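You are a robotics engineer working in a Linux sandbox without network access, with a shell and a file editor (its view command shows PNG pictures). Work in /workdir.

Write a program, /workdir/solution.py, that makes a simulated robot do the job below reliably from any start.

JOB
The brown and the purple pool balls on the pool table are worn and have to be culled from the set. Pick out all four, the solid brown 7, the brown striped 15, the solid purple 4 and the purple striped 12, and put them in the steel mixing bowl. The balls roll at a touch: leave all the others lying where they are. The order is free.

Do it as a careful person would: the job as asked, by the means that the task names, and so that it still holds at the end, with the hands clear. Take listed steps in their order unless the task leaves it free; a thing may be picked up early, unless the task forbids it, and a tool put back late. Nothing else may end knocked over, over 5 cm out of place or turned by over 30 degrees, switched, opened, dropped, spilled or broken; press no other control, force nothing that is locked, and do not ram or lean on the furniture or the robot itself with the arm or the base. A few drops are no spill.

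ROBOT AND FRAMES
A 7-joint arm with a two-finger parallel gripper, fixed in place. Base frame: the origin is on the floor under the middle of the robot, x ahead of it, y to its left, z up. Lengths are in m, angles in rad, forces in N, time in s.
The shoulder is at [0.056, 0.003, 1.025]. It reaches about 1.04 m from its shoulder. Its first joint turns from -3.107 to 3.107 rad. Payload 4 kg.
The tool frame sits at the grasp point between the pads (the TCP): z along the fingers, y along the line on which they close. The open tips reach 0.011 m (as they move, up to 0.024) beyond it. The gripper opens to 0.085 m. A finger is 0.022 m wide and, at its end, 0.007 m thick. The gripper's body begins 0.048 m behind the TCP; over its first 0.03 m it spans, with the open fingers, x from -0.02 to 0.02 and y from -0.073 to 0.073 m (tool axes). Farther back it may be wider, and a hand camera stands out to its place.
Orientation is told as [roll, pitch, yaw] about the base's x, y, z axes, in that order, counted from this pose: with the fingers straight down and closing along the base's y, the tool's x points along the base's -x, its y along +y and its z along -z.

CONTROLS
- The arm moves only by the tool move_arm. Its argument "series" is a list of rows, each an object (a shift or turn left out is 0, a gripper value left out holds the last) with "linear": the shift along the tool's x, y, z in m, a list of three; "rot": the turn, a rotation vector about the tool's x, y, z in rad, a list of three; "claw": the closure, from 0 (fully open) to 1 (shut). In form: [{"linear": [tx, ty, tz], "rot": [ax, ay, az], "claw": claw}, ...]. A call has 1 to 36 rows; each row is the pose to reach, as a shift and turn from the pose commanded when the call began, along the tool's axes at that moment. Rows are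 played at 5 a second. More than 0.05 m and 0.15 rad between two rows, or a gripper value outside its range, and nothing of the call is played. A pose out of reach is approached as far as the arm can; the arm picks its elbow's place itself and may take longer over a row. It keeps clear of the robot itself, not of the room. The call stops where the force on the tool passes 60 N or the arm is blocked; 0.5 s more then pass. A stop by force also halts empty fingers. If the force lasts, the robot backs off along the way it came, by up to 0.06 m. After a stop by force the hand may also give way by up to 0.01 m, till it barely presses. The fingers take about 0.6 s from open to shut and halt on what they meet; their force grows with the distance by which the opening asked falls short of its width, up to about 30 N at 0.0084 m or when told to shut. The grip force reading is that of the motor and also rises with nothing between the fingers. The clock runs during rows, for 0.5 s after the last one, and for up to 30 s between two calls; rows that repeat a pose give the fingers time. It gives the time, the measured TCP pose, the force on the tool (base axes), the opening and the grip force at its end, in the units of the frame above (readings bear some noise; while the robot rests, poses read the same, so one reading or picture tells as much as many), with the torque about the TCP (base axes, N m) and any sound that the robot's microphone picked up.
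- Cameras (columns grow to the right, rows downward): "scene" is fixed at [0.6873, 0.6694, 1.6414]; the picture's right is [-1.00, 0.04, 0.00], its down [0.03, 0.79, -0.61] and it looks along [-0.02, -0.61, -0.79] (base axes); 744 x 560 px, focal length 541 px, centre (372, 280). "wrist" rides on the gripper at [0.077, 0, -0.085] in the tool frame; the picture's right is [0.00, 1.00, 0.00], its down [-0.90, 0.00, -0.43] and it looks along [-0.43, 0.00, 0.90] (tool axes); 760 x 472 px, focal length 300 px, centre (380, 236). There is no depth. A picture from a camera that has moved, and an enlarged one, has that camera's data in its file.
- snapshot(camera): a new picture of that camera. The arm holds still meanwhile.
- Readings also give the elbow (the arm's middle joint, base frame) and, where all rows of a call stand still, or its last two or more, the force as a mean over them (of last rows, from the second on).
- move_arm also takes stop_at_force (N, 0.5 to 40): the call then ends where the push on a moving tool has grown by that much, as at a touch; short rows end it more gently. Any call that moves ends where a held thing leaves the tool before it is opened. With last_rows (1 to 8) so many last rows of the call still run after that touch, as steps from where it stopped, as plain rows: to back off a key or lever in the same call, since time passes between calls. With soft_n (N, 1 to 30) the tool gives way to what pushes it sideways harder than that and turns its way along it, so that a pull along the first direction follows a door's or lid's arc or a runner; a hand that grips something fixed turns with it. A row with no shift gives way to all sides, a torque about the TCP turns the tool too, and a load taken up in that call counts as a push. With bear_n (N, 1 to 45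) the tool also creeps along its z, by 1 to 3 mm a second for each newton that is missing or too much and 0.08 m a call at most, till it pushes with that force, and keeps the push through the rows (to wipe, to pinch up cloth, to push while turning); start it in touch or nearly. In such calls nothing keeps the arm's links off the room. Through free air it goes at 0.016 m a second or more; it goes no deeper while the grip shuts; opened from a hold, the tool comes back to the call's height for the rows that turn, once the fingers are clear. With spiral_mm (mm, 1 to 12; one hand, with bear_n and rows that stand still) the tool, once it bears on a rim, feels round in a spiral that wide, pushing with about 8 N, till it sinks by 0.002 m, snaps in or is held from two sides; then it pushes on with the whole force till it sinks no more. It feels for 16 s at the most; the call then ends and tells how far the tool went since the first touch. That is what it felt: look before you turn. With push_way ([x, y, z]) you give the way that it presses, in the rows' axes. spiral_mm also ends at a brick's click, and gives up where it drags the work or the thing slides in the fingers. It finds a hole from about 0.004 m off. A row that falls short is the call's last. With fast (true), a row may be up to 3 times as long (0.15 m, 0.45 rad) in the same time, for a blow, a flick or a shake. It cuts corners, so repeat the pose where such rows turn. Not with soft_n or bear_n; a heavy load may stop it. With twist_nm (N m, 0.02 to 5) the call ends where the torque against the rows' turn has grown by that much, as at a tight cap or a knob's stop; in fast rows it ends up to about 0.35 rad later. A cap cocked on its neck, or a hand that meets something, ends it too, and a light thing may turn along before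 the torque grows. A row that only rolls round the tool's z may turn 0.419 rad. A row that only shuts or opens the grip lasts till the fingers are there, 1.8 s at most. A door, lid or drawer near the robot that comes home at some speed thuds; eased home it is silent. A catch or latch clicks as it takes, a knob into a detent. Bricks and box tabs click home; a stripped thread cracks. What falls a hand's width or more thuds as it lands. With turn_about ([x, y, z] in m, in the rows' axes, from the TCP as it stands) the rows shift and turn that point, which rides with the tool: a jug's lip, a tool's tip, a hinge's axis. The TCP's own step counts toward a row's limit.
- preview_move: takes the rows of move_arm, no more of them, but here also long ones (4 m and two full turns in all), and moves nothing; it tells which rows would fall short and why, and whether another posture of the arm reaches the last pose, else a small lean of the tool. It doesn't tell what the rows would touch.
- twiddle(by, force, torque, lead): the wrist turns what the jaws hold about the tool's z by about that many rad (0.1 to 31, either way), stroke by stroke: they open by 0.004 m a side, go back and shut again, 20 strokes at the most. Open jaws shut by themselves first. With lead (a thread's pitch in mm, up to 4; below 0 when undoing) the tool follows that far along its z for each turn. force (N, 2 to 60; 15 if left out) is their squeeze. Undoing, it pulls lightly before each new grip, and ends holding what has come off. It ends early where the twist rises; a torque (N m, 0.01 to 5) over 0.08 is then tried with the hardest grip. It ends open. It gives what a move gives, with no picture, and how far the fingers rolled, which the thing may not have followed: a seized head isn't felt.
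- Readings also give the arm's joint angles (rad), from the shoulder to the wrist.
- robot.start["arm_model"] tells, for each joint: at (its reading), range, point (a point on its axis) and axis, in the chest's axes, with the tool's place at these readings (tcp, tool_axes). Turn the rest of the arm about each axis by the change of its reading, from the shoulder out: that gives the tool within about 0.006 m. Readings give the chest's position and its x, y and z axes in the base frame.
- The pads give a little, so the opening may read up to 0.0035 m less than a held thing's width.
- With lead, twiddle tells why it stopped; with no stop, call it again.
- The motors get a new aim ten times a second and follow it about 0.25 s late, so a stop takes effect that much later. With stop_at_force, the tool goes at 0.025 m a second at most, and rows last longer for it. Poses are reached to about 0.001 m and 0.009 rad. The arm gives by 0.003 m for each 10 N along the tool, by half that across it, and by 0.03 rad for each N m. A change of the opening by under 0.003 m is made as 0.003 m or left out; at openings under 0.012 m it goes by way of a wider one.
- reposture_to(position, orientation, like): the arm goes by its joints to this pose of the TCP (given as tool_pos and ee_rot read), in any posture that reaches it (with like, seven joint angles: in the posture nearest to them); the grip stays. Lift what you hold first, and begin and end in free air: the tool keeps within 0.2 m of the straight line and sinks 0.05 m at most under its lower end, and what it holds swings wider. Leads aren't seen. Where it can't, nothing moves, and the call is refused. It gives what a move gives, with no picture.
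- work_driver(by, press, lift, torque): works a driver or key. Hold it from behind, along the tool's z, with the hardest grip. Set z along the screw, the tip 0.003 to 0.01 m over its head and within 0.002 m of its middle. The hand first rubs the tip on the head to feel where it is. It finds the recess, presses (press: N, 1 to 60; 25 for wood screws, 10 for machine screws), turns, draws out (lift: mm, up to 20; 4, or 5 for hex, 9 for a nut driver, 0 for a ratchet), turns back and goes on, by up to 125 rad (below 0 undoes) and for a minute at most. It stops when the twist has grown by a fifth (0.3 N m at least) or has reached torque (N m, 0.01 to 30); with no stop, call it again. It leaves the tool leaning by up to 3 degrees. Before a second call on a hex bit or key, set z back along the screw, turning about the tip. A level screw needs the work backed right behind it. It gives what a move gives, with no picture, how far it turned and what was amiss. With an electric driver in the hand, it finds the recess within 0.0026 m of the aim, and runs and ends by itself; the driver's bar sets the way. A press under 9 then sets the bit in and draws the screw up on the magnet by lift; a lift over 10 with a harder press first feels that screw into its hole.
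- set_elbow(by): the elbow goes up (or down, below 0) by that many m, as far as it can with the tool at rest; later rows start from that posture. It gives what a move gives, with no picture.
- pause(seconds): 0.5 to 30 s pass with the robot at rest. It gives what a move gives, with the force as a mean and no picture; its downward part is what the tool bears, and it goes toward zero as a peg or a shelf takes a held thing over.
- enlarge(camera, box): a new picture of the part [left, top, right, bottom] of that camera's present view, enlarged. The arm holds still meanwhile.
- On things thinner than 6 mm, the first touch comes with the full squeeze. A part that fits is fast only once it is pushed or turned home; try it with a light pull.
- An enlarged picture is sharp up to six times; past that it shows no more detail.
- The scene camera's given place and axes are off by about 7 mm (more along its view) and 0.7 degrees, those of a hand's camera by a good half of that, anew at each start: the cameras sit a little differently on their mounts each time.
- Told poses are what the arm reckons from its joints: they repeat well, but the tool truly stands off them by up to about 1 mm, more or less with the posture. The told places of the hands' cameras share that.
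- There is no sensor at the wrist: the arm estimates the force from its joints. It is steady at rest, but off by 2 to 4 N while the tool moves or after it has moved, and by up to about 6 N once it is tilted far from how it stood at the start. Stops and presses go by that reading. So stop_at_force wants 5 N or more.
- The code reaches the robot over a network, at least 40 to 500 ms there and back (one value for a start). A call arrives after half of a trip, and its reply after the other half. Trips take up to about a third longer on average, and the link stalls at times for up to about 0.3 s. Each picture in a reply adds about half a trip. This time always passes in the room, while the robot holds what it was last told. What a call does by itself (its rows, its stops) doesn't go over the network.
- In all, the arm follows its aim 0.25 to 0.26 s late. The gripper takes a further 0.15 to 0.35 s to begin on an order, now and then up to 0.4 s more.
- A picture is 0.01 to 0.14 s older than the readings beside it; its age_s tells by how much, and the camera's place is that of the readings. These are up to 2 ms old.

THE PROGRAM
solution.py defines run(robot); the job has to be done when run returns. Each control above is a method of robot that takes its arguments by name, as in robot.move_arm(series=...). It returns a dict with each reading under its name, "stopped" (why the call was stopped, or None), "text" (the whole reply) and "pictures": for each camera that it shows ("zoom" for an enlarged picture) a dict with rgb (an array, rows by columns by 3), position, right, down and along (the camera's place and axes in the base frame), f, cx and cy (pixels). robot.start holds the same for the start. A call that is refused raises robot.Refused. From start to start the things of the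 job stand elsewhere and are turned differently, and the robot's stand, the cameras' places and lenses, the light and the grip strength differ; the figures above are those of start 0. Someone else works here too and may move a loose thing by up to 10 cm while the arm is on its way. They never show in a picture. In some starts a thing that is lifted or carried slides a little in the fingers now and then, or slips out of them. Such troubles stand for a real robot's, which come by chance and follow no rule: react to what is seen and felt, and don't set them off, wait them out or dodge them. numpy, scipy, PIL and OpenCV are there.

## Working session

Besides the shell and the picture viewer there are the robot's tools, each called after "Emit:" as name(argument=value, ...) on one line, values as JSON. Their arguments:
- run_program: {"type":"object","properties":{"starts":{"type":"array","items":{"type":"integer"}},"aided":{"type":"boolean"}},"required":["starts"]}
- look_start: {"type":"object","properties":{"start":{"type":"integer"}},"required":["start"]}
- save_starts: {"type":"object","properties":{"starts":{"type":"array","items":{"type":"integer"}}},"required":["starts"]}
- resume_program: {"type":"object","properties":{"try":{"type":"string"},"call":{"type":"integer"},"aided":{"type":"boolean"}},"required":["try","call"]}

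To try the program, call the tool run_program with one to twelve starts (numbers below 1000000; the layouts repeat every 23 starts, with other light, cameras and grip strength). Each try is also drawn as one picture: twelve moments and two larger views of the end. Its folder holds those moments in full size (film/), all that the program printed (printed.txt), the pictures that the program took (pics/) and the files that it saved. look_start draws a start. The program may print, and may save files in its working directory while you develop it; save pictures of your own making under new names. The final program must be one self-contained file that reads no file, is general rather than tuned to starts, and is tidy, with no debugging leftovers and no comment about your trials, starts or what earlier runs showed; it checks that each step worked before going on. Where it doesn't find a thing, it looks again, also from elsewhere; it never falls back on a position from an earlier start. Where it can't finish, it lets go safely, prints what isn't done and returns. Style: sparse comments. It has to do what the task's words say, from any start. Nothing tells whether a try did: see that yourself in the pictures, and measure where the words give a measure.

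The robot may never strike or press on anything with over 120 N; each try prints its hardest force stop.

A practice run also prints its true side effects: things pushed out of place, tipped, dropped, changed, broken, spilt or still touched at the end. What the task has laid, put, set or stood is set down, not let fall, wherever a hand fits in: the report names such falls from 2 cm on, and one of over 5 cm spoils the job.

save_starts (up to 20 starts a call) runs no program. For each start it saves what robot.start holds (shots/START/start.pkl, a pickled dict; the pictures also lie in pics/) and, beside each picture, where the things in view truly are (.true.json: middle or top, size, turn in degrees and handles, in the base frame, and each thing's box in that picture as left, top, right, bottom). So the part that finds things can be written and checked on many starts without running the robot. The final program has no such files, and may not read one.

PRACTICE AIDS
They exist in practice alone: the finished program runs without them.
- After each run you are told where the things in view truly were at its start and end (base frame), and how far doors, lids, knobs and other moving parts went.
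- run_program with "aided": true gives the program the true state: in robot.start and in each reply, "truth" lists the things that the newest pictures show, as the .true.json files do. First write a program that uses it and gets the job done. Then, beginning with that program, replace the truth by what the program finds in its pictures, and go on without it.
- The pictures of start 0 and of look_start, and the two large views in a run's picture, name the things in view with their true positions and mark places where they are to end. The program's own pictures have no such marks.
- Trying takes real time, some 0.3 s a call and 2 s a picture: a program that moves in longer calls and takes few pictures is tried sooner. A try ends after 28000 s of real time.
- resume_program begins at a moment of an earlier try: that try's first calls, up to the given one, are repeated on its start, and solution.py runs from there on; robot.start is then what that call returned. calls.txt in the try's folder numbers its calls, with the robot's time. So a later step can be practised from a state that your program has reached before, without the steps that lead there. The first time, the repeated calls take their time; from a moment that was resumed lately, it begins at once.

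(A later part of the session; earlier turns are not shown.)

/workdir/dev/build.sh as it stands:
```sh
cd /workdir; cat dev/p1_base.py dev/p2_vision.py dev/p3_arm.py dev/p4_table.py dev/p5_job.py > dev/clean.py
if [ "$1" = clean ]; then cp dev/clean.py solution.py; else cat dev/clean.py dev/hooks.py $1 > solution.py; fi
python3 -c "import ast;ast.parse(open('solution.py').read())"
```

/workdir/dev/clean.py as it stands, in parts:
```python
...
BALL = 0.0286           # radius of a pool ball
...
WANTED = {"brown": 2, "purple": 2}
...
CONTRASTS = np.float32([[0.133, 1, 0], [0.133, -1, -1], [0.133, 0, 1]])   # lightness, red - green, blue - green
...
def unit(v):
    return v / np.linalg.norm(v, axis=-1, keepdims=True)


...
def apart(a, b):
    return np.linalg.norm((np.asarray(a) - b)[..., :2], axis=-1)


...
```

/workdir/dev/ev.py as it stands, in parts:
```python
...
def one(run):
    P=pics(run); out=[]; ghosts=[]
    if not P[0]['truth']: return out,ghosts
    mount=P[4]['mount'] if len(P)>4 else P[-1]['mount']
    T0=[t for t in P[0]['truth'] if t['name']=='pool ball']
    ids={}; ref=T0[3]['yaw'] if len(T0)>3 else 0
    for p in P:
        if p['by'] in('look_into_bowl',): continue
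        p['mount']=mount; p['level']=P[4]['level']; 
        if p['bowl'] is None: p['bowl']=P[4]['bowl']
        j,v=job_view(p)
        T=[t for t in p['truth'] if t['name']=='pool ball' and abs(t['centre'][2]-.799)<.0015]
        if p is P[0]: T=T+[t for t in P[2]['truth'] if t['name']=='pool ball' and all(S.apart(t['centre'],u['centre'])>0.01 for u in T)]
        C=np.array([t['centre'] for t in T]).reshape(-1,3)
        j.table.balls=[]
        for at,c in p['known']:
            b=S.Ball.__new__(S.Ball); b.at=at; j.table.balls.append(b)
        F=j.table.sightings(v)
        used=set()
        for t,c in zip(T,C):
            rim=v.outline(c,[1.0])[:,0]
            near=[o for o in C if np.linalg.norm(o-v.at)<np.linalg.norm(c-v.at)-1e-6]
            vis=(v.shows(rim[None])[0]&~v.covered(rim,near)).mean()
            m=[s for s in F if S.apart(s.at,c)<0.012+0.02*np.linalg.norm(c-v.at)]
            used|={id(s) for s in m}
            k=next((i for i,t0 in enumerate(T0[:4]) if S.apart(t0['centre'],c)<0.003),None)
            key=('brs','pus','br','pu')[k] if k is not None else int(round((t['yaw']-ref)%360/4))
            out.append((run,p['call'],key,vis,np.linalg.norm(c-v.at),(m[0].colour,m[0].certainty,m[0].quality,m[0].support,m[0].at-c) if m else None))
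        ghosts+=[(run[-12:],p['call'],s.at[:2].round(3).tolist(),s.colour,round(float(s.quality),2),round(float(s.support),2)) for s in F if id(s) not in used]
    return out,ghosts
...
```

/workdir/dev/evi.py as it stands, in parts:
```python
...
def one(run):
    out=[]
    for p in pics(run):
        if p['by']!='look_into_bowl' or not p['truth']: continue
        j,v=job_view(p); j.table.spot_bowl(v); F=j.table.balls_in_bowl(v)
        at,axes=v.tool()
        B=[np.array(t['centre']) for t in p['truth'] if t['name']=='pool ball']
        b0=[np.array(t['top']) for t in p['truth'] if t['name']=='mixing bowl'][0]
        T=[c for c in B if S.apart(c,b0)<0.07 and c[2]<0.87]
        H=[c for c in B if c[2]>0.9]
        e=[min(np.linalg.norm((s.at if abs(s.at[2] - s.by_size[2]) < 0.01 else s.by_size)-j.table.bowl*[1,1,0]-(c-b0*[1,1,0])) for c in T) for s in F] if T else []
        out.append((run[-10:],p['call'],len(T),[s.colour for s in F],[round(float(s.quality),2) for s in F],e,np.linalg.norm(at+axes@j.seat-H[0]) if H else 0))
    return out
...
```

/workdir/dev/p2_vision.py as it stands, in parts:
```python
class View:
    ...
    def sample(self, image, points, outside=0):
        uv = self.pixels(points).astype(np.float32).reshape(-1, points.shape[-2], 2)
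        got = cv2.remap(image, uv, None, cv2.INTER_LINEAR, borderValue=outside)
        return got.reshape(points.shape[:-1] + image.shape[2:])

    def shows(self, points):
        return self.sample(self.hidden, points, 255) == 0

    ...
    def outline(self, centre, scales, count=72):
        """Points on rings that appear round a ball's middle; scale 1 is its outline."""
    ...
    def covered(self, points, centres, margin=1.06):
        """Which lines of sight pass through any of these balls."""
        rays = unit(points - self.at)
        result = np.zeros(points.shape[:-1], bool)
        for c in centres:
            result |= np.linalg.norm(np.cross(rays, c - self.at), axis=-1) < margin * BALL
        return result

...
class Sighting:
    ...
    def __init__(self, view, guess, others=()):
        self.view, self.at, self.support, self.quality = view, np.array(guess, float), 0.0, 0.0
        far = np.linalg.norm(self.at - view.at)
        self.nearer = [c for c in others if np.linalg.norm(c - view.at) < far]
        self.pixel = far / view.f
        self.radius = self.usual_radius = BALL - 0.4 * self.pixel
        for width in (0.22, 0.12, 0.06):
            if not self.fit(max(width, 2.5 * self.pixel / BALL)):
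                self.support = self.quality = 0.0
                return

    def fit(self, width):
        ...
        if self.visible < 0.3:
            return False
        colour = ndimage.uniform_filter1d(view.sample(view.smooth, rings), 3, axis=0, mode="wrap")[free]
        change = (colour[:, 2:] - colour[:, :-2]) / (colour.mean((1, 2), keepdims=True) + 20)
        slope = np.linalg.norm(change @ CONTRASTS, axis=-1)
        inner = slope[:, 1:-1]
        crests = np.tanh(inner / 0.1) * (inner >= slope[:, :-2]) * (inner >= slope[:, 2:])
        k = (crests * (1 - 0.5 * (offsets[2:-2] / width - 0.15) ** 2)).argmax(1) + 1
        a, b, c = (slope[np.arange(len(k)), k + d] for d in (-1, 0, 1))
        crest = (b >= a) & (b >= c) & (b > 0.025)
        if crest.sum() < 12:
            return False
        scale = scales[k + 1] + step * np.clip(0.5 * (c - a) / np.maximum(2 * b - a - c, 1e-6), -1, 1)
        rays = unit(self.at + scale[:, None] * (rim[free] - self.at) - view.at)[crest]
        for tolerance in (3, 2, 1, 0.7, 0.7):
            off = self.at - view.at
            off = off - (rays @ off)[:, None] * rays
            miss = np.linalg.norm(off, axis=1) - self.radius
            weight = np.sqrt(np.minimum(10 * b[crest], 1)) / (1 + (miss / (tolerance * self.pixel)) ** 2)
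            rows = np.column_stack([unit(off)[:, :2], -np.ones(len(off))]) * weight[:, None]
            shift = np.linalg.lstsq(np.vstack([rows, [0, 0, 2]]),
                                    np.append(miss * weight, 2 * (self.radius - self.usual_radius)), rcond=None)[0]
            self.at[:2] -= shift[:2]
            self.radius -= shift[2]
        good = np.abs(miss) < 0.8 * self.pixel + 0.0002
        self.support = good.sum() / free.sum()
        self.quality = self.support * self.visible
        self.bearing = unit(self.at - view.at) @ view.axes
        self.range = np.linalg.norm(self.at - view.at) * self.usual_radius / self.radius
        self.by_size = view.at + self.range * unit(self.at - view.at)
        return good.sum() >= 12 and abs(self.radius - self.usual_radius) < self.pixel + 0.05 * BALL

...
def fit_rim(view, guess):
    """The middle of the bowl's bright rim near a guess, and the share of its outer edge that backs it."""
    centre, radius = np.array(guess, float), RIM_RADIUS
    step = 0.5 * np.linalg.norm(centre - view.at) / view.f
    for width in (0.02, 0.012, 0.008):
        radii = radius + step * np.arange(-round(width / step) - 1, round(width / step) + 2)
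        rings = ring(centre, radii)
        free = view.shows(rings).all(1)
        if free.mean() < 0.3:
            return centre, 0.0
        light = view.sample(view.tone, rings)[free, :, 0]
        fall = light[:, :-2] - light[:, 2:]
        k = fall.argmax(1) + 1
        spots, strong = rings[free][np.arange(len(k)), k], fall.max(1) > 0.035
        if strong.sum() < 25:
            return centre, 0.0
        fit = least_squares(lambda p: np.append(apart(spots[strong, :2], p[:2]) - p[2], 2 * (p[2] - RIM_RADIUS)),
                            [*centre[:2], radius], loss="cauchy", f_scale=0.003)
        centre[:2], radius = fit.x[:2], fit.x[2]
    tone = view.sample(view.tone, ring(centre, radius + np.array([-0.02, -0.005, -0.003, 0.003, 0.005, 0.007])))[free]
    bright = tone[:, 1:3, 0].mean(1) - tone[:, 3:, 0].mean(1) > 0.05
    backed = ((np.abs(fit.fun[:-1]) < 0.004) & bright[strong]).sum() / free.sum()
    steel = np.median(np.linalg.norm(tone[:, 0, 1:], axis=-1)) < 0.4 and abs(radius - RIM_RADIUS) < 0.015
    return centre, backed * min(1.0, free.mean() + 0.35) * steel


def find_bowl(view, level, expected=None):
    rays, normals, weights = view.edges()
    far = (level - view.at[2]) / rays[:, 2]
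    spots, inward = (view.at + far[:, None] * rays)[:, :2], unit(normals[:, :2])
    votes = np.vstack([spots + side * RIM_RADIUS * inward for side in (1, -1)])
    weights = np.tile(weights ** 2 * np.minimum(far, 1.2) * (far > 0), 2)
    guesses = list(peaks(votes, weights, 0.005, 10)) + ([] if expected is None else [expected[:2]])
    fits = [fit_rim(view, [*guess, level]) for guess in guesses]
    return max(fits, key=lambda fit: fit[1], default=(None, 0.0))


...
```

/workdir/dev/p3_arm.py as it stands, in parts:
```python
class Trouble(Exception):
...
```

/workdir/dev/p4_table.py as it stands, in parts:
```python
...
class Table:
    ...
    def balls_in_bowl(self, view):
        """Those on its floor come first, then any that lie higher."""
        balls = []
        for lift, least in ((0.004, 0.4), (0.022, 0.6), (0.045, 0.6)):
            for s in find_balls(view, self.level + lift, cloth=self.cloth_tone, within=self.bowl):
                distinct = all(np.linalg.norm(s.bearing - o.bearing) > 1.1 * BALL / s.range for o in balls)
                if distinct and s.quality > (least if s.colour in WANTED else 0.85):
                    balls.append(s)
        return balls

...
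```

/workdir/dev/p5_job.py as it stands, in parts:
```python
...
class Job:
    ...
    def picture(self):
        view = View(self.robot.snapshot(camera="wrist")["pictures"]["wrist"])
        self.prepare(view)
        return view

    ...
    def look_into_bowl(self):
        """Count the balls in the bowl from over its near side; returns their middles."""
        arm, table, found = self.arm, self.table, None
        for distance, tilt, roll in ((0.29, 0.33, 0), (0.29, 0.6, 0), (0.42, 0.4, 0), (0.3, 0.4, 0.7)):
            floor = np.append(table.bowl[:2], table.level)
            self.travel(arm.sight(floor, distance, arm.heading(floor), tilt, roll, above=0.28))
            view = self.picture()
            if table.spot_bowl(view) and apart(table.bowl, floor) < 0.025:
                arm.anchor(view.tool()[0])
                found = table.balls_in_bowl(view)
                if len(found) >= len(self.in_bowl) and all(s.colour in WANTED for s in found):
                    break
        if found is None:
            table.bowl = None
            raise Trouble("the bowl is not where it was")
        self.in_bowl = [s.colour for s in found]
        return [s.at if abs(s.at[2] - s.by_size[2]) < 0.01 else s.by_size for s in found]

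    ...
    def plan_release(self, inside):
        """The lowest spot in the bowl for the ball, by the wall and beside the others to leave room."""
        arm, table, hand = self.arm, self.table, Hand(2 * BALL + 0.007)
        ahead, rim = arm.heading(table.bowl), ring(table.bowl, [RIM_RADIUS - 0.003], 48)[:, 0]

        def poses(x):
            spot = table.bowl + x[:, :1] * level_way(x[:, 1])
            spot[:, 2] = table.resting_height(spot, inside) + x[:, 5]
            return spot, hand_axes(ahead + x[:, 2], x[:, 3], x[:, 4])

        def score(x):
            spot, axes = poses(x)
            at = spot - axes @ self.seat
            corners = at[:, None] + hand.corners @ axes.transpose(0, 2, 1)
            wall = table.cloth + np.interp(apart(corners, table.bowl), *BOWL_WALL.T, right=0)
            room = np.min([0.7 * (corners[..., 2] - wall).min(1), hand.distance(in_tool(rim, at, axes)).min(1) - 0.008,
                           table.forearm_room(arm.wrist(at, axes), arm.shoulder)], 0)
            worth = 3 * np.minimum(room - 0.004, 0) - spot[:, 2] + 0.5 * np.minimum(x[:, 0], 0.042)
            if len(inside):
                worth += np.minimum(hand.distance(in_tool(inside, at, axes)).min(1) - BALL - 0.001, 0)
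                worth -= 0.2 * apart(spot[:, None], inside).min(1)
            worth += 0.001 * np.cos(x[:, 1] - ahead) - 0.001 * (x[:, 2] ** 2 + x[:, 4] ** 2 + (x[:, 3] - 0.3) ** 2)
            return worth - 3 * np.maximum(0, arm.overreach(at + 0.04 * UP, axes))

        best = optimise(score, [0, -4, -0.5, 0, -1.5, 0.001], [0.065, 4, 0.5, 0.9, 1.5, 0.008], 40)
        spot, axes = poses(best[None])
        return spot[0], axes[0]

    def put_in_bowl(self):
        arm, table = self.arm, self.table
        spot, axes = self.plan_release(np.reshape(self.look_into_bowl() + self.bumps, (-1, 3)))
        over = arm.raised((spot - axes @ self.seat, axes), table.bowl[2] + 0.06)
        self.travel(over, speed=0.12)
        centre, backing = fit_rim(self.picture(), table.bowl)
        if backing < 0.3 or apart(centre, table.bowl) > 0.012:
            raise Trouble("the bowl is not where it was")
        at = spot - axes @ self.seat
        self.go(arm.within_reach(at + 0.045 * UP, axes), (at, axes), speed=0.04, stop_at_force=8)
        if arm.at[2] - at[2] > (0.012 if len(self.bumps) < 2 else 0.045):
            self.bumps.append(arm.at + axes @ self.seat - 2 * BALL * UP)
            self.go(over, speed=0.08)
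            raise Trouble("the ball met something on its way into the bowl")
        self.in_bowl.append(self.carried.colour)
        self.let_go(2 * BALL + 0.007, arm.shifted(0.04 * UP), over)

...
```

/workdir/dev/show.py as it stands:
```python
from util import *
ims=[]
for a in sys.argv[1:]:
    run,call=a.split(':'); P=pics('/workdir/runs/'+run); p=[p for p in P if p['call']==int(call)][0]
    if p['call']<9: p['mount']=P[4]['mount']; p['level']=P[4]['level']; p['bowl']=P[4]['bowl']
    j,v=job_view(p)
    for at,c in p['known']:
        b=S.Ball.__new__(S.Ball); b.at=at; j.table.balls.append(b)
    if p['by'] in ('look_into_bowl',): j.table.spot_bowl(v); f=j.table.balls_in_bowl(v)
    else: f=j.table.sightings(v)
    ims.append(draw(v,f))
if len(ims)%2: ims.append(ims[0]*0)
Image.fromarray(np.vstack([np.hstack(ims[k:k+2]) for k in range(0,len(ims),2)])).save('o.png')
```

Emit:
run_program(starts=[5,17,1,16,18,19,20,21,22,32,36,38], aided=true)

```text
start 5: the program ran to its end; ended at 251 s after 107 calls; force stops 0; side effects: none; picture: runs/012_start5/film.png
truly, at the start (base frame, m): pool ball middle [0.7, 0.013, 0.799], turned -70.0 degrees; mixing bowl top [0.775, 0.421, 0.774], turned 77.0 degrees; pool ball middle [0.765, -0.21, 0.799], turned -165.0 degrees; pool ball middle [0.958, -0.009, 0.799], turned 67.0 degrees; pool ball middle [0.989, 0.044, 0.799], turned -50.0 degrees
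truly, at the end (base frame, m): pool ball middle [0.817, 0.43, 0.803], turned -37.0 degrees; mixing bowl top [0.775, 0.421, 0.774], turned 77.0 degrees; pool ball middle [0.786, 0.38, 0.803], turned -83.0 degrees; pool ball middle [0.77, 0.463, 0.803], turned 44.0 degrees; pool ball middle [0.74, 0.414, 0.803], turned -119.0 degrees; steel mixing bowl middle [0.775, 0.421, 0.832], turned 77.0 degrees
Setback: the bowl is not where it was.
Setback: the bowl is not where it was.
Setback: the bowl is not where it was.
Done: both brown and both purple balls are in the bowl.

start 17: the program ran to its end; ended at 229 s after 80 calls; force stops 0; side effects: none; picture: runs/012_start17/film.png
truly, at the start (base frame, m): pool ball middle [0.702, -0.052, 0.799], turned -167.0 degrees; pool ball middle [0.779, -0.152, 0.799], turned -98.0 degrees; pool ball middle [0.836, -0.022, 0.799], turned -90.0 degrees; pool ball middle [0.939, -0.006, 0.799], turned -50.0 degrees
truly, at the end (base frame, m): pool ball middle [0.734, 0.304, 0.803], turned -119.0 degrees; mixing bowl top [0.705, 0.283, 0.774], turned -63.0 degrees; pool ball middle [0.676, 0.314, 0.803], turned -124.0 degrees; pool ball middle [0.727, 0.247, 0.803], turned 15.0 degrees; pool ball middle [0.67, 0.257, 0.803], turned -21.0 degrees; steel mixing bowl middle [0.705, 0.283, 0.832], turned -63.0 degrees
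Done: both brown and both purple balls are in the bowl.

start 1: the program ran to its end; ended at 241 s after 92 calls; force stops 0; side effects: none; picture: runs/012_start1/film.png
truly, at the start (base frame, m): pool ball middle [0.636, -0.013, 0.799], turned -38.0 degrees; mixing bowl top [0.616, 0.429, 0.774], turned -15.0 degrees; pool ball middle [0.748, -0.085, 0.799], turned -4.0 degrees; pool ball middle [0.908, -0.009, 0.799], turned 67.0 degrees; pool ball middle [0.939, 0.044, 0.799], turned -50.0 degrees
truly, at the end (base frame, m): pool ball middle [0.65, 0.455, 0.803], turned -4.0 degrees; mixing bowl top [0.616, 0.429, 0.774], turned -15.0 degrees; pool ball middle [0.593, 0.465, 0.803], turned -47.0 degrees; pool ball middle [0.584, 0.408, 0.803], turned 102.0 degrees; pool ball middle [0.645, 0.398, 0.803], turned 66.0 degrees; steel mixing bowl middle [0.616, 0.429, 0.832], turned -15.0 degrees
Done: both brown and both purple balls are in the bowl.

start 16: the program ran to its end; ended at 256 s after 94 calls; force stops 0; side effects: none; picture: runs/012_start16/film.png
truly, at the start (base frame, m): pool ball middle [0.749, -0.036, 0.799], turned -60.0 degrees; mixing bowl top [0.627, 0.269, 0.774], turned 148.0 degrees; pool ball middle [0.85, -0.166, 0.799], turned 98.0 degrees; pool ball middle [0.958, -0.009, 0.799], turned 67.0 degrees; pool ball middle [0.989, 0.044, 0.799], turned -50.0 degrees
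truly, at the end (base frame, m): pool ball middle [0.653, 0.302, 0.803], turned -25.0 degrees; mixing bowl top [0.627, 0.269, 0.774], turned 148.0 degrees; pool ball middle [0.597, 0.292, 0.803], turned 77.0 degrees; pool ball middle [0.607, 0.234, 0.803], turned 125.0 degrees; pool ball middle [0.663, 0.246, 0.803], turned -93.0 degrees; steel mixing bowl middle [0.627, 0.269, 0.832], turned 148.0 degrees
Done: both brown and both purple balls are in the bowl.

start 18: the program ran to its end; ended at 274 s after 107 calls; force stops 0; side effects: none; picture: runs/012_start18/film.png
truly, at the start (base frame, m): pool ball middle [0.65, 0.354, 0.799], turned 178.0 degrees; mixing bowl top [0.481, 0.581, 0.774], turned 135.0 degrees; pool ball middle [0.849, 0.25, 0.799], turned 111.0 degrees; pool ball middle [0.79, 0.495, 0.799], turned 112.0 degrees; pool ball middle [0.774, 0.554, 0.799], turned -5.0 degrees
truly, at the end (base frame, m): pool ball middle [0.502, 0.611, 0.803], turned -163.0 degrees; mixing bowl top [0.477, 0.577, 0.774], turned 128.0 degrees; pool ball middle [0.444, 0.603, 0.803], turned 69.0 degrees; pool ball middle [0.448, 0.546, 0.803], turned 137.0 degrees; pool ball middle [0.504, 0.554, 0.803], turned 94.0 degrees; steel mixing bowl middle [0.477, 0.577, 0.832], turned 128.0 degrees; pool ball middle [0.758, 0.613, 0.799], turned 95.0 degrees
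Setback: the bowl is not where it was.
Setback: the bowl is not where it was.
Setback: the bowl is not where it was.
Done: both brown and both purple balls are in the bowl.

start 19: the program ran to its end; ended at 232 s after 92 calls; force stops 0; side effects: none; picture: runs/012_start19/film.png
truly, at the start (base frame, m): pool ball middle [0.719, -0.073, 0.799], turned -1.0 degrees; mixing bowl top [0.696, 0.39, 0.774], turned 21.0 degrees; pool ball middle [0.829, -0.287, 0.799], turned 159.0 degrees; pool ball middle [0.958, -0.059, 0.799], turned 67.0 degrees; pool ball middle [0.989, -0.006, 0.799], turned -50.0 degrees
truly, at the end (base frame, m): pool ball middle [0.732, 0.413, 0.803], turned 35.0 degrees; mixing bowl top [0.696, 0.39, 0.774], turned 21.0 degrees; pool ball middle [0.674, 0.425, 0.803], turned 131.0 degrees; pool ball middle [0.664, 0.369, 0.803], turned 107.0 degrees; pool ball middle [0.723, 0.356, 0.803], turned 68.0 degrees; steel mixing bowl middle [0.696, 0.39, 0.832], turned 21.0 degrees
Done: both brown and both purple balls are in the bowl.

start 20: the program ran to its end; ended at 237 s after 97 calls; force stops 0; side effects: none; picture: runs/012_start20/film.png
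truly, at the start (base frame, m): pool ball middle [0.751, -0.027, 0.799], turned -79.0 degrees; pool ball middle [0.83, -0.142, 0.799], turned -176.0 degrees; pool ball middle [0.958, -0.059, 0.799], turned 67.0 degrees; pool ball middle [0.989, -0.006, 0.799], turned -50.0 degrees
truly, at the end (base frame, m): pool ball middle [0.731, 0.376, 0.803], turned -43.0 degrees; mixing bowl top [0.701, 0.345, 0.774], turned -111.0 degrees; pool ball middle [0.674, 0.379, 0.803], turned 152.0 degrees; pool ball middle [0.664, 0.322, 0.803], turned 110.0 degrees; pool ball middle [0.722, 0.319, 0.803], turned 67.0 degrees; steel mixing bowl middle [0.701, 0.345, 0.832], turned -111.0 degrees
Setback: the bowl is not where it was.
Done: both brown and both purple balls are in the bowl.

start 21: the program ran to its end; ended at 288 s after 127 calls; force stops 0; side effects: none; picture: runs/012_start21/film.png
truly, at the start (base frame, m): pool ball middle [0.683, -0.077, 0.799], turned 80.0 degrees; mixing bowl top [0.841, 0.295, 0.774], turned 157.0 degrees; pool ball middle [0.812, -0.265, 0.799], turned 139.0 degrees; pool ball middle [0.908, -0.109, 0.799], turned 67.0 degrees; pool ball middle [0.939, -0.056, 0.799], turned -50.0 degrees
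truly, at the end (base frame, m): pool ball middle [0.878, 0.311, 0.803], turned 121.0 degrees; mixing bowl top [0.841, 0.295, 0.774], turned 157.0 degrees; pool ball middle [0.841, 0.263, 0.803], turned -149.0 degrees; pool ball middle [0.822, -0.06, 0.799], turned 66.0 degrees; pool ball middle [0.939, -0.056, 0.799], turned -50.0 degrees; pool ball middle [0.878, -0.162, 0.799], turned -28.0 degrees; pool ball middle [0.969, -0.003, 0.799], turned 50.0 degrees; pool ball middle [0.969, -0.109, 0.799], turned -176.0 degrees; pool ball middle [1.0, -0.056, 0.799], turned 112.0 degrees; pool ball middle [1.0, 0.05, 0.799], turned -37.0 degrees; pool ball middle [1.0, -0.162, 0.799], turned -126.0 degrees; pool ball middle [1.03, -0.003, 0.799], turned 140.0 degrees; pool ball middle [1.03, -0.109, 0.799], turned 123.0 degrees; pool ball middle [1.061, -0.056, 0.799], turned -112.0 degrees; pool ball middle [1.061, -0.162, 0.799], turned 153.0 degrees; steel mixing bowl middle [0.841, 0.295, 0.832], turned 157.0 degrees
Setback: the bowl is not where it was.
Setback: the bowl is not where it was.
Setback: the bowl is not where it was.
Setback: the bowl is not where it was.
Setback: the bowl is not where it was.
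Setback: the bowl is not where it was.
Setback: the bowl is not where it was.
Setback: the bowl is not where it was.
Setback: the bowl is not where it was.
Setback: the bowl is not where it was.
Setback: the bowl is not where it was.
Setback: the bowl is not where it was.
Setback: the bowl is not where it was.
Not done. Balls not in the bowl: brown, purple.

start 22: the program ran to its end; ended at 229 s after 92 calls; force stops 0; side effects: none; picture: runs/012_start22/film.png
truly, at the start (base frame, m): pool ball middle [0.681, -0.154, 0.799], turned -111.0 degrees; mixing bowl top [0.68, 0.228, 0.774], turned 131.0 degrees; pool ball middle [0.795, -0.336, 0.799], turned -108.0 degrees; pool ball middle [0.958, -0.159, 0.799], turned 67.0 degrees; pool ball middle [0.989, -0.106, 0.799], turned -50.0 degrees
truly, at the end (base frame, m): pool ball middle [0.712, 0.256, 0.803], turned -86.0 degrees; mixing bowl top [0.68, 0.228, 0.774], turned 131.0 degrees; pool ball middle [0.654, 0.255, 0.803], turned -126.0 degrees; pool ball middle [0.651, 0.196, 0.803], turned 128.0 degrees; pool ball middle [0.708, 0.195, 0.803], turned -95.0 degrees; steel mixing bowl middle [0.68, 0.228, 0.832], turned 131.0 degrees
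Done: both brown and both purple balls are in the bowl.

start 32: the program ran to its end; ended at 251 s after 100 calls; force stops 0; side effects: none; picture: runs/012_start32/film.png
truly, at the start (base frame, m): pool ball middle [0.753, 0.013, 0.799], turned 115.0 degrees; mixing bowl top [0.731, 0.393, 0.774], turned -100.0 degrees; pool ball middle [0.843, -0.225, 0.799], turned -19.0 degrees; pool ball middle [1.008, -0.009, 0.799], turned 67.0 degrees; pool ball middle [1.039, 0.044, 0.799], turned -50.0 degrees
truly, at the end (base frame, m): pool ball middle [0.761, 0.424, 0.803], turned 137.0 degrees; mixing bowl top [0.731, 0.393, 0.774], turned -100.0 degrees; pool ball middle [0.703, 0.425, 0.803], turned -63.0 degrees; pool ball middle [0.701, 0.368, 0.803], turned 96.0 degrees; pool ball middle [0.765, 0.367, 0.803], turned -102.0 degrees; steel mixing bowl middle [0.731, 0.393, 0.832], turned -100.0 degrees
Done: both brown and both purple balls are in the bowl.

start 36: the program ran to its end; ended at 342 s after 144 calls; force stops 0; side effects: none; picture: runs/012_start36/film.png
truly, at the start (base frame, m): pool ball middle [0.589, 0.434, 0.799], turned 3.0 degrees; pool ball middle [0.821, 0.403, 0.799], turned -81.0 degrees; pool ball middle [0.79, 0.636, 0.799], turned 112.0 degrees; pool ball middle [0.774, 0.695, 0.799], turned -5.0 degrees
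truly, at the end (base frame, m): pool ball middle [0.326, 0.768, 0.803], turned 31.0 degrees; mixing bowl top [0.331, 0.726, 0.774], turned -37.0 degrees; pool ball middle [0.288, 0.724, 0.803], turned -113.0 degrees; pool ball middle [0.33, 0.684, 0.803], turned 168.0 degrees; pool ball middle [0.372, 0.735, 0.803], turned -49.0 degrees; steel mixing bowl middle [0.331, 0.726, 0.832], turned -37.0 degrees
Setback: not all four balls have been found.
Setback: not all four balls have been found.
Done: both brown and both purple balls are in the bowl.

start 38: the program ran to its end; ended at 258 s after 102 calls; force stops 0; side effects: none; picture: runs/012_start38/film.png
truly, at the start (base frame, m): pool ball middle [0.397, -0.586, 0.799], turned 140.0 degrees; mixing bowl top [0.692, -0.261, 0.774], turned -49.0 degrees; pool ball middle [0.378, -0.749, 0.799], turned 28.0 degrees; pool ball middle [0.565, -0.79, 0.799], turned 22.0 degrees; pool ball middle [0.625, -0.774, 0.799], turned -95.0 degrees
truly, at the end (base frame, m): pool ball middle [0.725, -0.288, 0.803], turned 164.0 degrees; mixing bowl top [0.692, -0.261, 0.774], turned -49.0 degrees; pool ball middle [0.668, -0.297, 0.803], turned 123.0 degrees; pool ball middle [0.653, -0.242, 0.803], turned 41.0 degrees; pool ball middle [0.718, -0.228, 0.803], turned -164.0 degrees; steel mixing bowl middle [0.692, -0.261, 0.832], turned -49.0 degrees
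Setback: the bowl is not where it was.
Setback: the bowl is not where it was.
Done: both brown and both purple balls are in the bowl.
```

```bash
cd /workdir && for s in 18 21; do echo == $s; grep -v "look n\|find_seat\|choose\|take" runs/012_start$s/trace.txt | cut -c1-200 | head -26; done; echo == 36; grep -v "look n\|find_seat" runs/012_start36/trace.txt | cut -c1-200| tail -22;  grep -h "STOP" runs/012*/trace.txt | cut -c1-250
```

```text
== 18
[  2   8.3] reposture_to
[  9  23.9] get_bearings mount [ 3.9 -3.8 -3.3  2.7 -3.9  3.3] level 0.7969 balls 16 ['blu', 'bro', 'bro', 'bro', 'gre', 'gre', 'ora', 'ora', 'pla', 'pla', 'pur', 'pur', 'red', 'red', 'yel', 'yel'] bo
[ 18  52.4] look_into_bowl bowl [482.3 579.4] [] cpu 0.6
[ 18  52.4] plan_release spot [17.3 34.4 33.8] ang [63. 29.  5.] cpu 0.6
[ 32  89.2] look_into_bowl bowl [482.3 579.4] [('bro', [16.0, 35.0, 15.0])] cpu 0.5
[ 32  89.2] plan_release spot [-36.2  16.8  35.7] ang [30. 12. 46.] cpu 0.5
[ 58 154.9] look_into_bowl bowl [482.2 578.9] [('pur', [-37.0, 21.0, 22.0]), ('bro', [19.0, 34.0, 33.0])] cpu 0.6
[ 58 154.9] plan_release spot [-24.7 -34.7  33.6] ang [64.  4. -4.] cpu 0.5
[ 84 218.8] look_into_bowl bowl [478.4 575.5] [('pur', [-27.0, 19.0, 33.0]), ('bro', [-20.0, -38.0, 33.0]), ('bro', [29.0, 30.0, 33.0])] cpu 0.4
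[ 84 218.8] plan_release spot [ 41.3 -25.5  45.2] ang [26. 10. 59.] cpu 0.5
[ 86 223.7] TROUBLE in put_in_bowl the bowl is not where it was
[ 89 229.3] look_into_bowl bowl [478.4 575.5] [('bro', [-20.0, -38.0, 33.0]), ('pur', [-27.0, 19.0, 33.0]), ('bro', [29.0, 30.0, 33.0])] cpu 0.5
[ 89 229.3] plan_release spot [ 40.5 -26.7  45.4] ang [25.  9. 59.] cpu 0.5
[ 91 234.3] TROUBLE in put_in_bowl the bowl is not where it was
[ 94 239.9] look_into_bowl bowl [478.3 575.7] [('pur', [-28.0, 19.0, 33.0]), ('bro', [-20.0, -39.0, 33.0]), ('bro', [29.0, 30.0, 33.0])] cpu 0.5
[ 94 239.9] plan_release spot [ 40.5 -26.8  45.4] ang [25.  9. 60.] cpu 0.7
[ 96 245.2] TROUBLE in put_in_bowl the bowl is not where it was
[ 99 250.8] look_into_bowl bowl [478.4 575.5] [('bro', [29.0, 30.0, 33.0]), ('pur', [-27.0, 19.0, 33.0]), ('bro', [-20.0, -38.0, 33.0])] cpu 0.7
[ 99 250.8] plan_release spot [ 37.1 -27.   41.6] ang [ 82.   0. -62.] cpu 0.8
[106 271.2] look_into_bowl bowl [478.5 575.7] [('pur', [27.0, -23.0, 33.0]), ('pur', [-33.0, 26.0, 33.0]), ('bro', [-30.0, -31.0, 33.0]), ('bro', [24.0, 34.0, 33.0])] cpu 0.7
== 21
[  2   8.7] reposture_to
[  9  24.5] get_bearings mount [-3.  -0.7 10.6  8.3 -9.1  0.8] level 0.7994 balls 17 ['blu', 'bro', 'bro', 'bro', 'gre', 'gre', 'ora', 'ora', 'pla', 'pla', 'pla', 'pur', 'pur', 'red', 'red', 'yel', 'y
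[ 18  53.6] look_into_bowl bowl [839.6 293.1] [] cpu 0.6
[ 18  53.6] plan_release spot [36.6 19.5 33.9] ang [29. 37. -5.] cpu 0.8
[ 32  92.7] look_into_bowl bowl [839.4 293.3] [('bro', [38.0, 16.0, 33.0])] cpu 0.6
[ 32  92.7] plan_release spot [  0.1 -29.3  34.8] ang [ 28.  20. -26.] cpu 0.7
[ 58 157.3] look_into_bowl bowl [839.4 293.1] [('pur', [3.0, -32.0, 22.0]), ('bro', [38.0, 15.0, 33.0])] cpu 0.6
[ 58 157.3] plan_release spot [-18.2  37.6  38.3] ang [25. 21. 58.] cpu 0.5
[ 60 161.8] TROUBLE in put_in_bowl the bowl is not where it was
[ 63 166.8] look_into_bowl bowl [839.2 293.2] [('pur', [3.0, -32.0, 22.0]), ('bro', [38.0, 15.0, 32.0])] cpu 0.5
[ 63 166.8] plan_release spot [-34.9  21.5  36.6] ang [45. 18. 55.] cpu 0.6
[ 65 170.5] TROUBLE in put_in_bowl the bowl is not where it was
[ 68 175.0] look_into_bowl bowl [839.9 293.4] [('bro', [38.0, 16.0, 33.0]), ('pur', [3.0, -32.0, 22.0])] cpu 0.4
[ 68 175.0] plan_release spot [-20.5  35.4  37.8] ang [26. 20. 57.] cpu 0.5
[ 70 179.2] TROUBLE in put_in_bowl the bowl is not where it was
[ 73 184.3] look_into_bowl bowl [839.4 293.2] [('pur', [3.0, -32.0, 22.0]), ('bro', [38.0, 16.0, 33.0])] cpu 0.4
[ 73 184.3] plan_release spot [-28.4  22.7  35.3] ang [29. 18. 44.] cpu 0.5
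[ 75 188.1] TROUBLE in put_in_bowl the bowl is not where it was
[ 78 192.8] look_into_bowl bowl [839.7 293. ] [('pur', [3.0, -32.0, 22.0]), ('bro', [38.0, 16.0, 33.0])] cpu 0.6
[ 78 192.8] plan_release spot [-16.   38.5  38.5] ang [23. 22. 58.] cpu 0.6
[ 80 197.4] TROUBLE in put_in_bowl the bowl is not where it was
[ 83 202.7] look_into_bowl bowl [839.6 293.2] [('pur', [3.0, -32.0, 22.0]), ('bro', [38.0, 15.0, 32.0])] cpu 0.4
[ 83 202.7] plan_release spot [-15.8  39.   38.5] ang [23. 21. 59.] cpu 0.5
[ 85 207.1] TROUBLE in put_in_bowl the bowl is not where it was
[ 88 212.4] look_into_bowl bowl [839.4 293.1] [('bro', [38.0, 16.0, 33.0]), ('pur', [3.0, -32.0, 22.0])] cpu 0.6
[ 88 212.4] plan_release spot [-15.7  38.8  38.6] ang [23. 22. 59.] cpu 0.7
== 36
[ 32  93.6] plan_release spot [-37.    3.6  34. ] ang [47. 12. 44.] cpu 0.7
[ 37 109.6] choose brown [790.4 637.2] firm False room 8.1 seat [-5.9  0.  14.6] ang [ 50.  50. -29.] exit [-96.6 -25.9   4. ] cpu 3.0
[ 43 126.3] take held [-6.  -0.  14.9] err [-0.1 -0.   0.2] w 0.0571 q [0.572, 1.525, -0.885, 0.297, 0.784, 0.555, 0.66] cpu 1.3
[ 49 134.4] choose brown [694.1 611.3] firm True room 9.2 seat [1. 0. 2.] ang [38. 32. -0.] exit [ 0.  0. 50.] cpu 1.8
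[ 55 148.2] take held [1.4 0.  1.2] err [ 0.4  0.  -0.9] w 0.0567 q [0.712, 1.342, -0.391, 0.473, 0.548, 0.813, -0.295] cpu 0.7
[ 58 154.9] look_into_bowl bowl [331.1 725.8] [('bro', [10.0, 40.0, 33.0]), ('pur', [-38.0, 7.0, 33.0])] cpu 0.4
[ 58 154.9] plan_release spot [  3.2 -35.6  33.7] ang [90.  7. -5.] cpu 0.5
[ 63 169.8] choose purple [774.9 696.7] firm False room 5.3 seat [-8.6  0.  17.4] ang [48. 60. 38.] exit [-70.7 -70.7   4. ] cpu 3.7
[ 69 186.7] take held [-9.6  0.  17.1] err [-1.   0.  -0.3] w 0.0571 q [0.682, 1.497, -0.346, 0.401, 0.323, 0.208, -0.623] cpu 1.1
[ 75 194.6] choose purple [703.5 627.5] firm True room 9.0 seat [1.4 0.  2.1] ang [45. 35. -0.] exit [ 0.  0. 50.] cpu 1.4
[ 81 207.5] take held [0.7 0.  2.3] err [-0.7  0.   0.1] w 0.0567 q [0.686, 1.388, -0.517, 0.408, 0.606, 0.794, -0.154] cpu 0.7
[ 86 216.8] look_into_bowl bowl [332.2 726.4] [('bro', [3.0, -36.0, 33.0]), ('bro', [8.0, 37.0, 33.0]), ('pur', [-39.0, 6.0, 33.0])] cpu 1.0
[ 86 216.8] plan_release spot [52.8  1.4 45.7] ang [41. 17. 55.] cpu 0.5
[ 99 245.0] look_into_bowl bowl [331.2 727.7] [('bro', [-2.0, -43.0, 33.0]), ('pur', [41.0, 8.0, 33.0]), ('bro', [-6.0, 41.0, 33.0])] cpu 2.1
[ 99 245.0] TROUBLE in step not all four balls have been found
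[116 287.7] look_into_bowl bowl [331.4 726.8] [('pur', [-43.0, 1.0, 21.0]), ('pur', [41.0, 9.0, 33.0]), ('bro', [-2.0, -42.0, 33.0]), ('bro', [-6.0, 42.0, 33.0])] cpu 0.4
[116 287.7] search done cpu 5.8
[124 297.9] look_into_bowl bowl [331.2 727.8] [('bro', [-2.0, -43.0, 33.0]), ('pur', [41.0, 8.0, 33.0]), ('bro', [-6.0, 41.0, 33.0])] cpu 1.5
[124 297.9] TROUBLE in step not all four balls have been found
[141 338.0] look_into_bowl bowl [330.8 725.7] [('pur', [42.0, 10.0, 33.0]), ('pur', [-43.0, 2.0, 21.0]), ('bro', [-1.0, -41.0, 33.0]), ('bro', [-5.0, 43.0, 33.0])] cpu 0.4
[141 338.0] search done cpu 3.9
[143 339.9] look_into_bowl bowl [331.5 726.2] [('pur', [-43.0, 2.0, 21.0]), ('pur', [41.0, 10.0, 33.0]), ('bro', [-2.0, -41.0, 33.0]), ('bro', [-6.0, 42.0, 33.0])] cpu 0.3
```

```bash
cd /workdir/dev && sed -i "s/if p\['by'\] in ('look_into_bowl',)/if p['by'] in ('look_into_bowl','put_in_bowl')/" show.py && python3 show.py 012_start21:60 012_start21:58 012_start36:93 012_start18:32
```

```text
(no output)
```

View /workdir/dev/o.png

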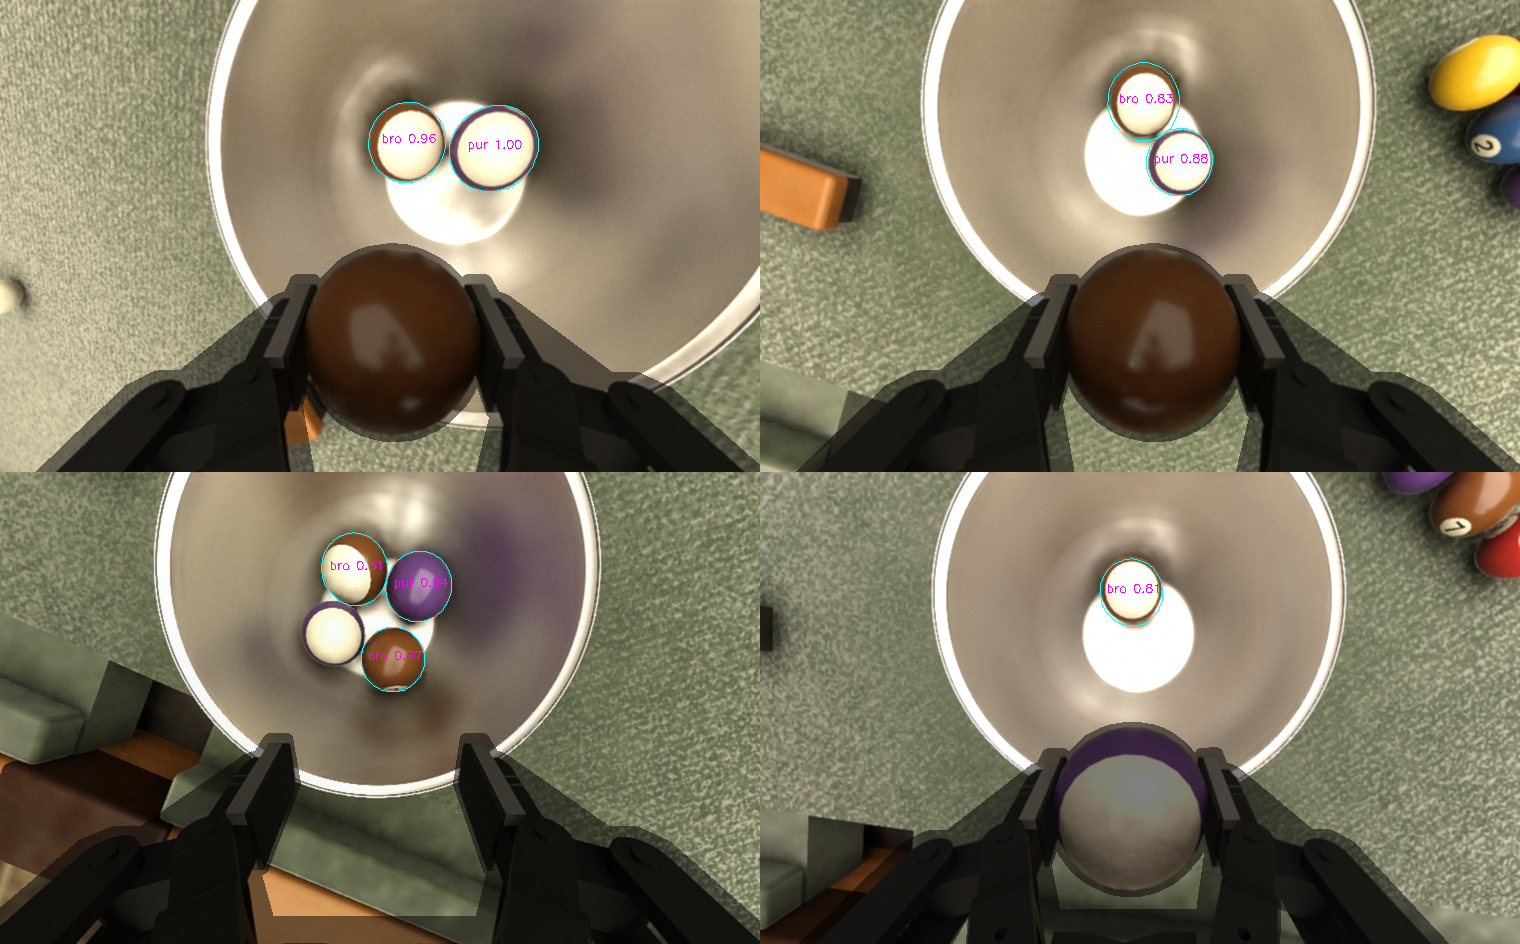

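```bash
cd /workdir && python3 - <<'E'
p='dev/p2_vision.py'; s=open(p).read()
old=s[s.index("        for width in (0.22, 0.12, 0.06):"):s.index("        a, b, c = (slope[np.arange")]
new='''        if not (self.snap(0.25) and self.fit(0.075) and self.fit(0.05)):
            self.support = self.quality = 0.0

    def scan(self, width):
        """Contrast along spokes that cross the outline, within a share of the radius to either side."""
        view, step = self.view, 0.5 * self.pixel / BALL
        count = max(5, round(width / step)) + 1
        offsets = step * np.arange(-count, count + 1)
        rings = view.outline(self.at, self.radius / BALL + offsets)
        rim = view.outline(self.at, [1.0])[:, 0]
        free = view.shows(rings[:, count - 5:count + 6]).all(1) & ~view.covered(rim, self.nearer)
        self.visible = free.mean()
        colour = ndimage.uniform_filter1d(view.sample(view.smooth, rings), 3, axis=0, mode="wrap")[free]
        change = (colour[:, 2:] - colour[:, :-2]) / (colour.mean((1, 2), keepdims=True) + 20)
        slope = np.linalg.norm(change @ CONTRASTS, axis=-1)
        inner = slope[:, 1:-1]
        crests = np.tanh(inner / 0.08) * (inner >= slope[:, :-2]) * (inner >= slope[:, 2:])
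        return rim[free] - self.at, offsets[2:-2], slope, crests

    def snap(self, width):
        """Shift to where edges back an outline of the full size all round, and not a white cap."""
        spokes, offsets, _, crests = self.scan(width)
        if self.visible < 0.3:
            return False
        step, middle = offsets[1] - offsets[0], len(offsets) // 2
        u, v = self.view.outline(self.at, [1.0], 4)[:2, 0] - self.at
        grid = np.stack(np.meshgrid(offsets[::2], offsets[::2]), -1).reshape(-1, 2)
        grid = grid[np.hypot(*grid.T) < offsets[-1] - step]
        along = grid @ (spokes @ np.column_stack([u, v])).T / (u @ u)
        reach = along - 0.5 * ((grid ** 2).sum(1, keepdims=True) - along ** 2)
        index = np.clip(np.round(reach / step).astype(int) + middle, 0, len(offsets) - 1)
        backing = ndimage.gaussian_filter1d(crests, 1.5, axis=1)[np.arange(len(spokes)), index].sum(1)
        ray = self.at + grid[backing.argmax()] @ [u, v] - self.view.at
        if ray[2] > -0.01:
            return False
        self.at = self.view.at + ray * (self.at[2] - self.view.at[2]) / ray[2]
        return True

    def fit(self, width):
        view = self.view
        spokes, offsets, slope, crests = self.scan(width)
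        if self.visible < 0.3:
            return False
        k = (crests * (1 - 0.6 * (offsets / offsets[-1]) ** 2)).argmax(1) + 1
'''
s=s.replace(old,new)
s=s.replace('''        scale = scales[k + 1] + step * np.clip(0.5 * (c - a) / np.maximum(2 * b - a - c, 1e-6), -1, 1)
        rays = unit(self.at + scale[:, None] * (rim[free] - self.at) - view.at)[crest]
''','''        between = np.clip(0.5 * (c - a) / np.maximum(2 * b - a - c, 1e-6), -1, 1)
        scale = self.radius / BALL + offsets[k - 1] + between * (offsets[1] - offsets[0])
        rays = unit(self.at + scale[:, None] * spokes - view.at)[crest]
''')
s=s.replace("self.support = good.sum() / free.sum()","self.support = good.sum() / len(spokes)")
s=s.replace('''    """The middle of the bowl's bright rim near a guess, and the share of its outer edge that backs it."""''','''    """The middle of the bowl's bright rim near a guess, the share in view and how much of that backs it."""''')
s=s.replace('''        if free.mean() < 0.3:
            return centre, 0.0
''','''        if free.mean() < 0.12:
            return centre, 0.0, 0.0
''').replace('''        if strong.sum() < 25:
            return centre, 0.0
''','''        if strong.sum() < 10:
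            return centre, free.mean(), 0.0
''').replace("    return centre, backed * min(1.0, free.mean() + 0.35) * steel\n","    return centre, free.mean(), backed * steel\n")
s=s.replace('''    return max(fits, key=lambda fit: fit[1], default=(None, 0.0))
''','''    fits = [(centre, backed * min(1.0, shown + 0.35)) for centre, shown, backed in fits if shown > 0.35]
    return max(fits, key=lambda fit: fit[1], default=(None, 0.0))
''')
open(p,'w').write(s)
p='dev/p5_job.py'; s=open(p).read()
s=s.replace('''        centre, backing = fit_rim(self.picture(), table.bowl)
        if backing < 0.3 or apart(centre, table.bowl) > 0.012:
''','''        centre, shown, backed = fit_rim(self.picture(), table.bowl)
        if shown and (backed < 0.4 or apart(centre, table.bowl) > 0.012):
''')
s=s.replace("return [s.at if abs(s.at[2] - s.by_size[2]) < 0.01 else s.by_size for s in found]","return [s.at for s in found]")
s=s.replace("0.5 * np.minimum(x[:, 0], 0.042)","0.5 * np.minimum(x[:, 0], 0.0415)").replace("3 * np.minimum(room - 0.004, 0)","3 * np.minimum(room - 0.003, 0)").replace("[0, -4, -0.5, 0, -1.5, 0.001], [0.065, 4, 0.5, 0.9, 1.5, 0.008]","[0, -4, -0.5, 0, -1.5, 0.003], [0.065, 4, 0.5, 0.9, 1.5, 0.008]")
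s=s.replace('''                found = table.balls_in_bowl(view)
                if len(found) >= len(self.in_bowl) and all(s.colour in WANTED for s in found):
                    break
''','''                counts.append(table.balls_in_bowl(view))
                if len(counts[-1]) >= len(self.in_bowl) and all(s.colour in WANTED for s in counts[-1]):
                    break
            else:
                counts = []
''').replace("arm, table, found = self.arm, self.table, None","arm, table, counts = self.arm, self.table, []").replace('''        if found is None:
            table.bowl = None
            raise Trouble("the bowl is not where it was")
''','''        if not counts:
            table.bowl = None
            raise Trouble("the bowl is not where it was")
        found = max(counts, key=lambda balls: (len(balls), sum(s.colour in WANTED for s in balls)))
''')
open(p,'w').write(s)
p='dev/p4_table.py'; s=open(p).read()
s=s.replace("((0.004, 0.4), (0.022, 0.6), (0.045, 0.6))","((0.004, 0.4), (0.018, 0.6), (0.032, 0.6), (0.046, 0.6))")
open(p,'w').write(s)
p='dev/evi.py'; s=open(p).read()
s=s.replace("(s.at if abs(s.at[2] - s.by_size[2]) < 0.01 else s.by_size)","s.at")
open(p,'w').write(s)
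p='dev/ev.py'; s=open(p).read()
s=s.replace("in('look_into_bowl',)","in('look_into_bowl','put_in_bowl')")
open(p,'w').write(s)
E
bash dev/build.sh; cd dev; time python3 evi.py '010*' '012*'; time python3 ev.py '010*' | cut -c1-200
```

```text
6 179 missed well-visible 0 / 81 {'red': 108} {'red': 0.5}
58 179 missed well-visible 0 / 90 {'plain': 120} {'plain': 0.78}
25 179 missed well-visible 0 / 95 {'blue': 124} {'blue': 0.81}
40 179 missed well-visible 0 / 78 {'orange': 112} {'orange': 0.97}
71 179 missed well-visible 0 / 78 {'orange': 94} {'orange': 0.5}
43 179 missed well-visible 0 / 40 {'yellow': 110} {'yellow': 0.4}
51 173 missed well-visible 0 / 23 {'green': 92} {'green': 0.31}
48 172 missed well-visible 0 / 22 {'red': 89} {'red': 0.91}
3 171 missed well-visible 0 / 77 {'yellow': 91} {'yellow': 1.0}
74 171 missed well-visible 0 / 19 {'green': 92} {'green': 0.69}
pu 168 missed well-visible 0 / 91 {'purple': 94} {'purple': 1.0}
42 143 missed well-visible 0 / 9 {'plain': 36, 'blue': 49} {'plain': 0.2, 'blue': 0.17}
br 130 missed well-visible 0 / 71 {'brown': 77} {'brown': 1.0}
brs 104 missed well-visible 0 / 47 {'brown': 55, 'plain': 1} {'brown': 0.36, 'plain': 0.05}
pus 93 missed well-visible 0 / 59 {'purple': 74, 'plain': 1} {'purple': 0.48, 'plain': 0.05}
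0 18 missed well-visible 0 / 18 {'purple': 18} {'purple': 1.0}
90 13 missed well-visible 0 / 12 {'purple': 12} {'purple': 0.99}
27 ghosts
('s/010_start2', 8, [1.145, -0.015], 'plain', 0.68, 0.68)
('s/010_start3', 2, [0.909, -0.637], 'blue', 0.62, 0.82)
('s/010_start7', 4, [0.743, 1.379], 'brown', 0.61, 0.61)
('s/010_start2', 62, [1.128, -0.089], 'plain', 0.58, 0.68)
('/010_start17', 2, [0.705, 0.578], 'plain', 0.57, 0.68)
('/010_start13', 2, [0.81, -0.082], 'brown', 0.53, 0.67)
('s/010_start2', 54, [1.179, -0.051], 'plain', 0.53, 0.75)
('s/010_start3', 6, [0.908, -0.638], 'blue', 0.53, 0.84)
('s/010_start3', 8, [0.909, -0.638], 'blue', 0.53, 0.95)
('/010_start11', 2, [0.755, 0.526], 'plain', 0.5, 0.69)
('/010_start13', 6, [0.921, 0.765], 'plain', 0.49, 0.9)
('s/010_start1', 2, [0.457, -0.565], 'plain', 0.44, 0.57)
('s/010_start3', 62, [0.908, -0.636], 'blue', 0.43, 0.97)
('s/010_start7', 56, [0.899, 0.691], 'plain', 0.43, 0.62)
('s/010_start2', 52, [1.251, -0.024], 'plain', 0.39, 0.58)
('s/010_start5', 2, [0.502, -0.579], 'plain', 0.39, 0.56)
('s/010_start3', 6, [0.824, -1.268], 'plain', 0.35, 0.52)
('s/010_start2', 52, [1.225, -0.073], 'plain', 0.33, 0.62)
('s/010_start2', 52, [1.203, 0.02], 'plain', 0.33, 0.56)
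('s/010_start7', 60, [0.836, 0.628], 'plain', 0.33, 0.71)
('s/010_start7', 54, [0.878, 0.683], 'plain', 0.31, 0.65)
('/010_start13', 2, [0.921, 0.766], 'plain', 0.29, 0.81)
('s/010_start2', 52, [1.166, -0.088], 'plain', 0.29, 0.72)
('s/010_start5', 2, [0.545, -0.605], 'brown', 0.26, 0.61)
('/010_start13', 44, [0.725, 0.804], 'yellow', 0.21, 0.58)
missed []
n 1452 err mm [ 1.673  2.78   4.129 11.474]multiprocessing.pool.RemoteTraceback: 
"""
Traceback (most recent call last):
  File "/workdir/dev/evi.py", line 10, in one
    b0=[np.array(t['top']) for t in p['truth'] if t['name']=='mixing bowl'][0]
       ~~~~~~~~~~~~~~~~~~~~~~~~~~~~~~~~~~~~~~~~~~~~~~~~~~~~~~~~~~~~~~~~~~~~^^^
IndexError: list index out of range
"""

The above exception was the direct cause of the following exception:

Traceback (most recent call last):
  File "/workdir/dev/evi.py", line 17, in <module>
    with Pool(2) as pool: R=sum(pool.map(one,sorted(r for a in sys.argv[1:] for r in glob.glob('/workdir/runs/'+a))),[])
                                ~~~~~~~~^^^^^^^^^^^^^^^^^^^^^^^^^^^^^^^^^^^^^^^^^^^^^^^^^^^^^^^^^^^^^^^^^^^^^^^^^^^^
IndexError: list index out of range

real	0m36.973s
user	0m59.967s
sys	0m2.760s

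real	0m42.051s
user	1m16.150s
sys	0m0.873s
```

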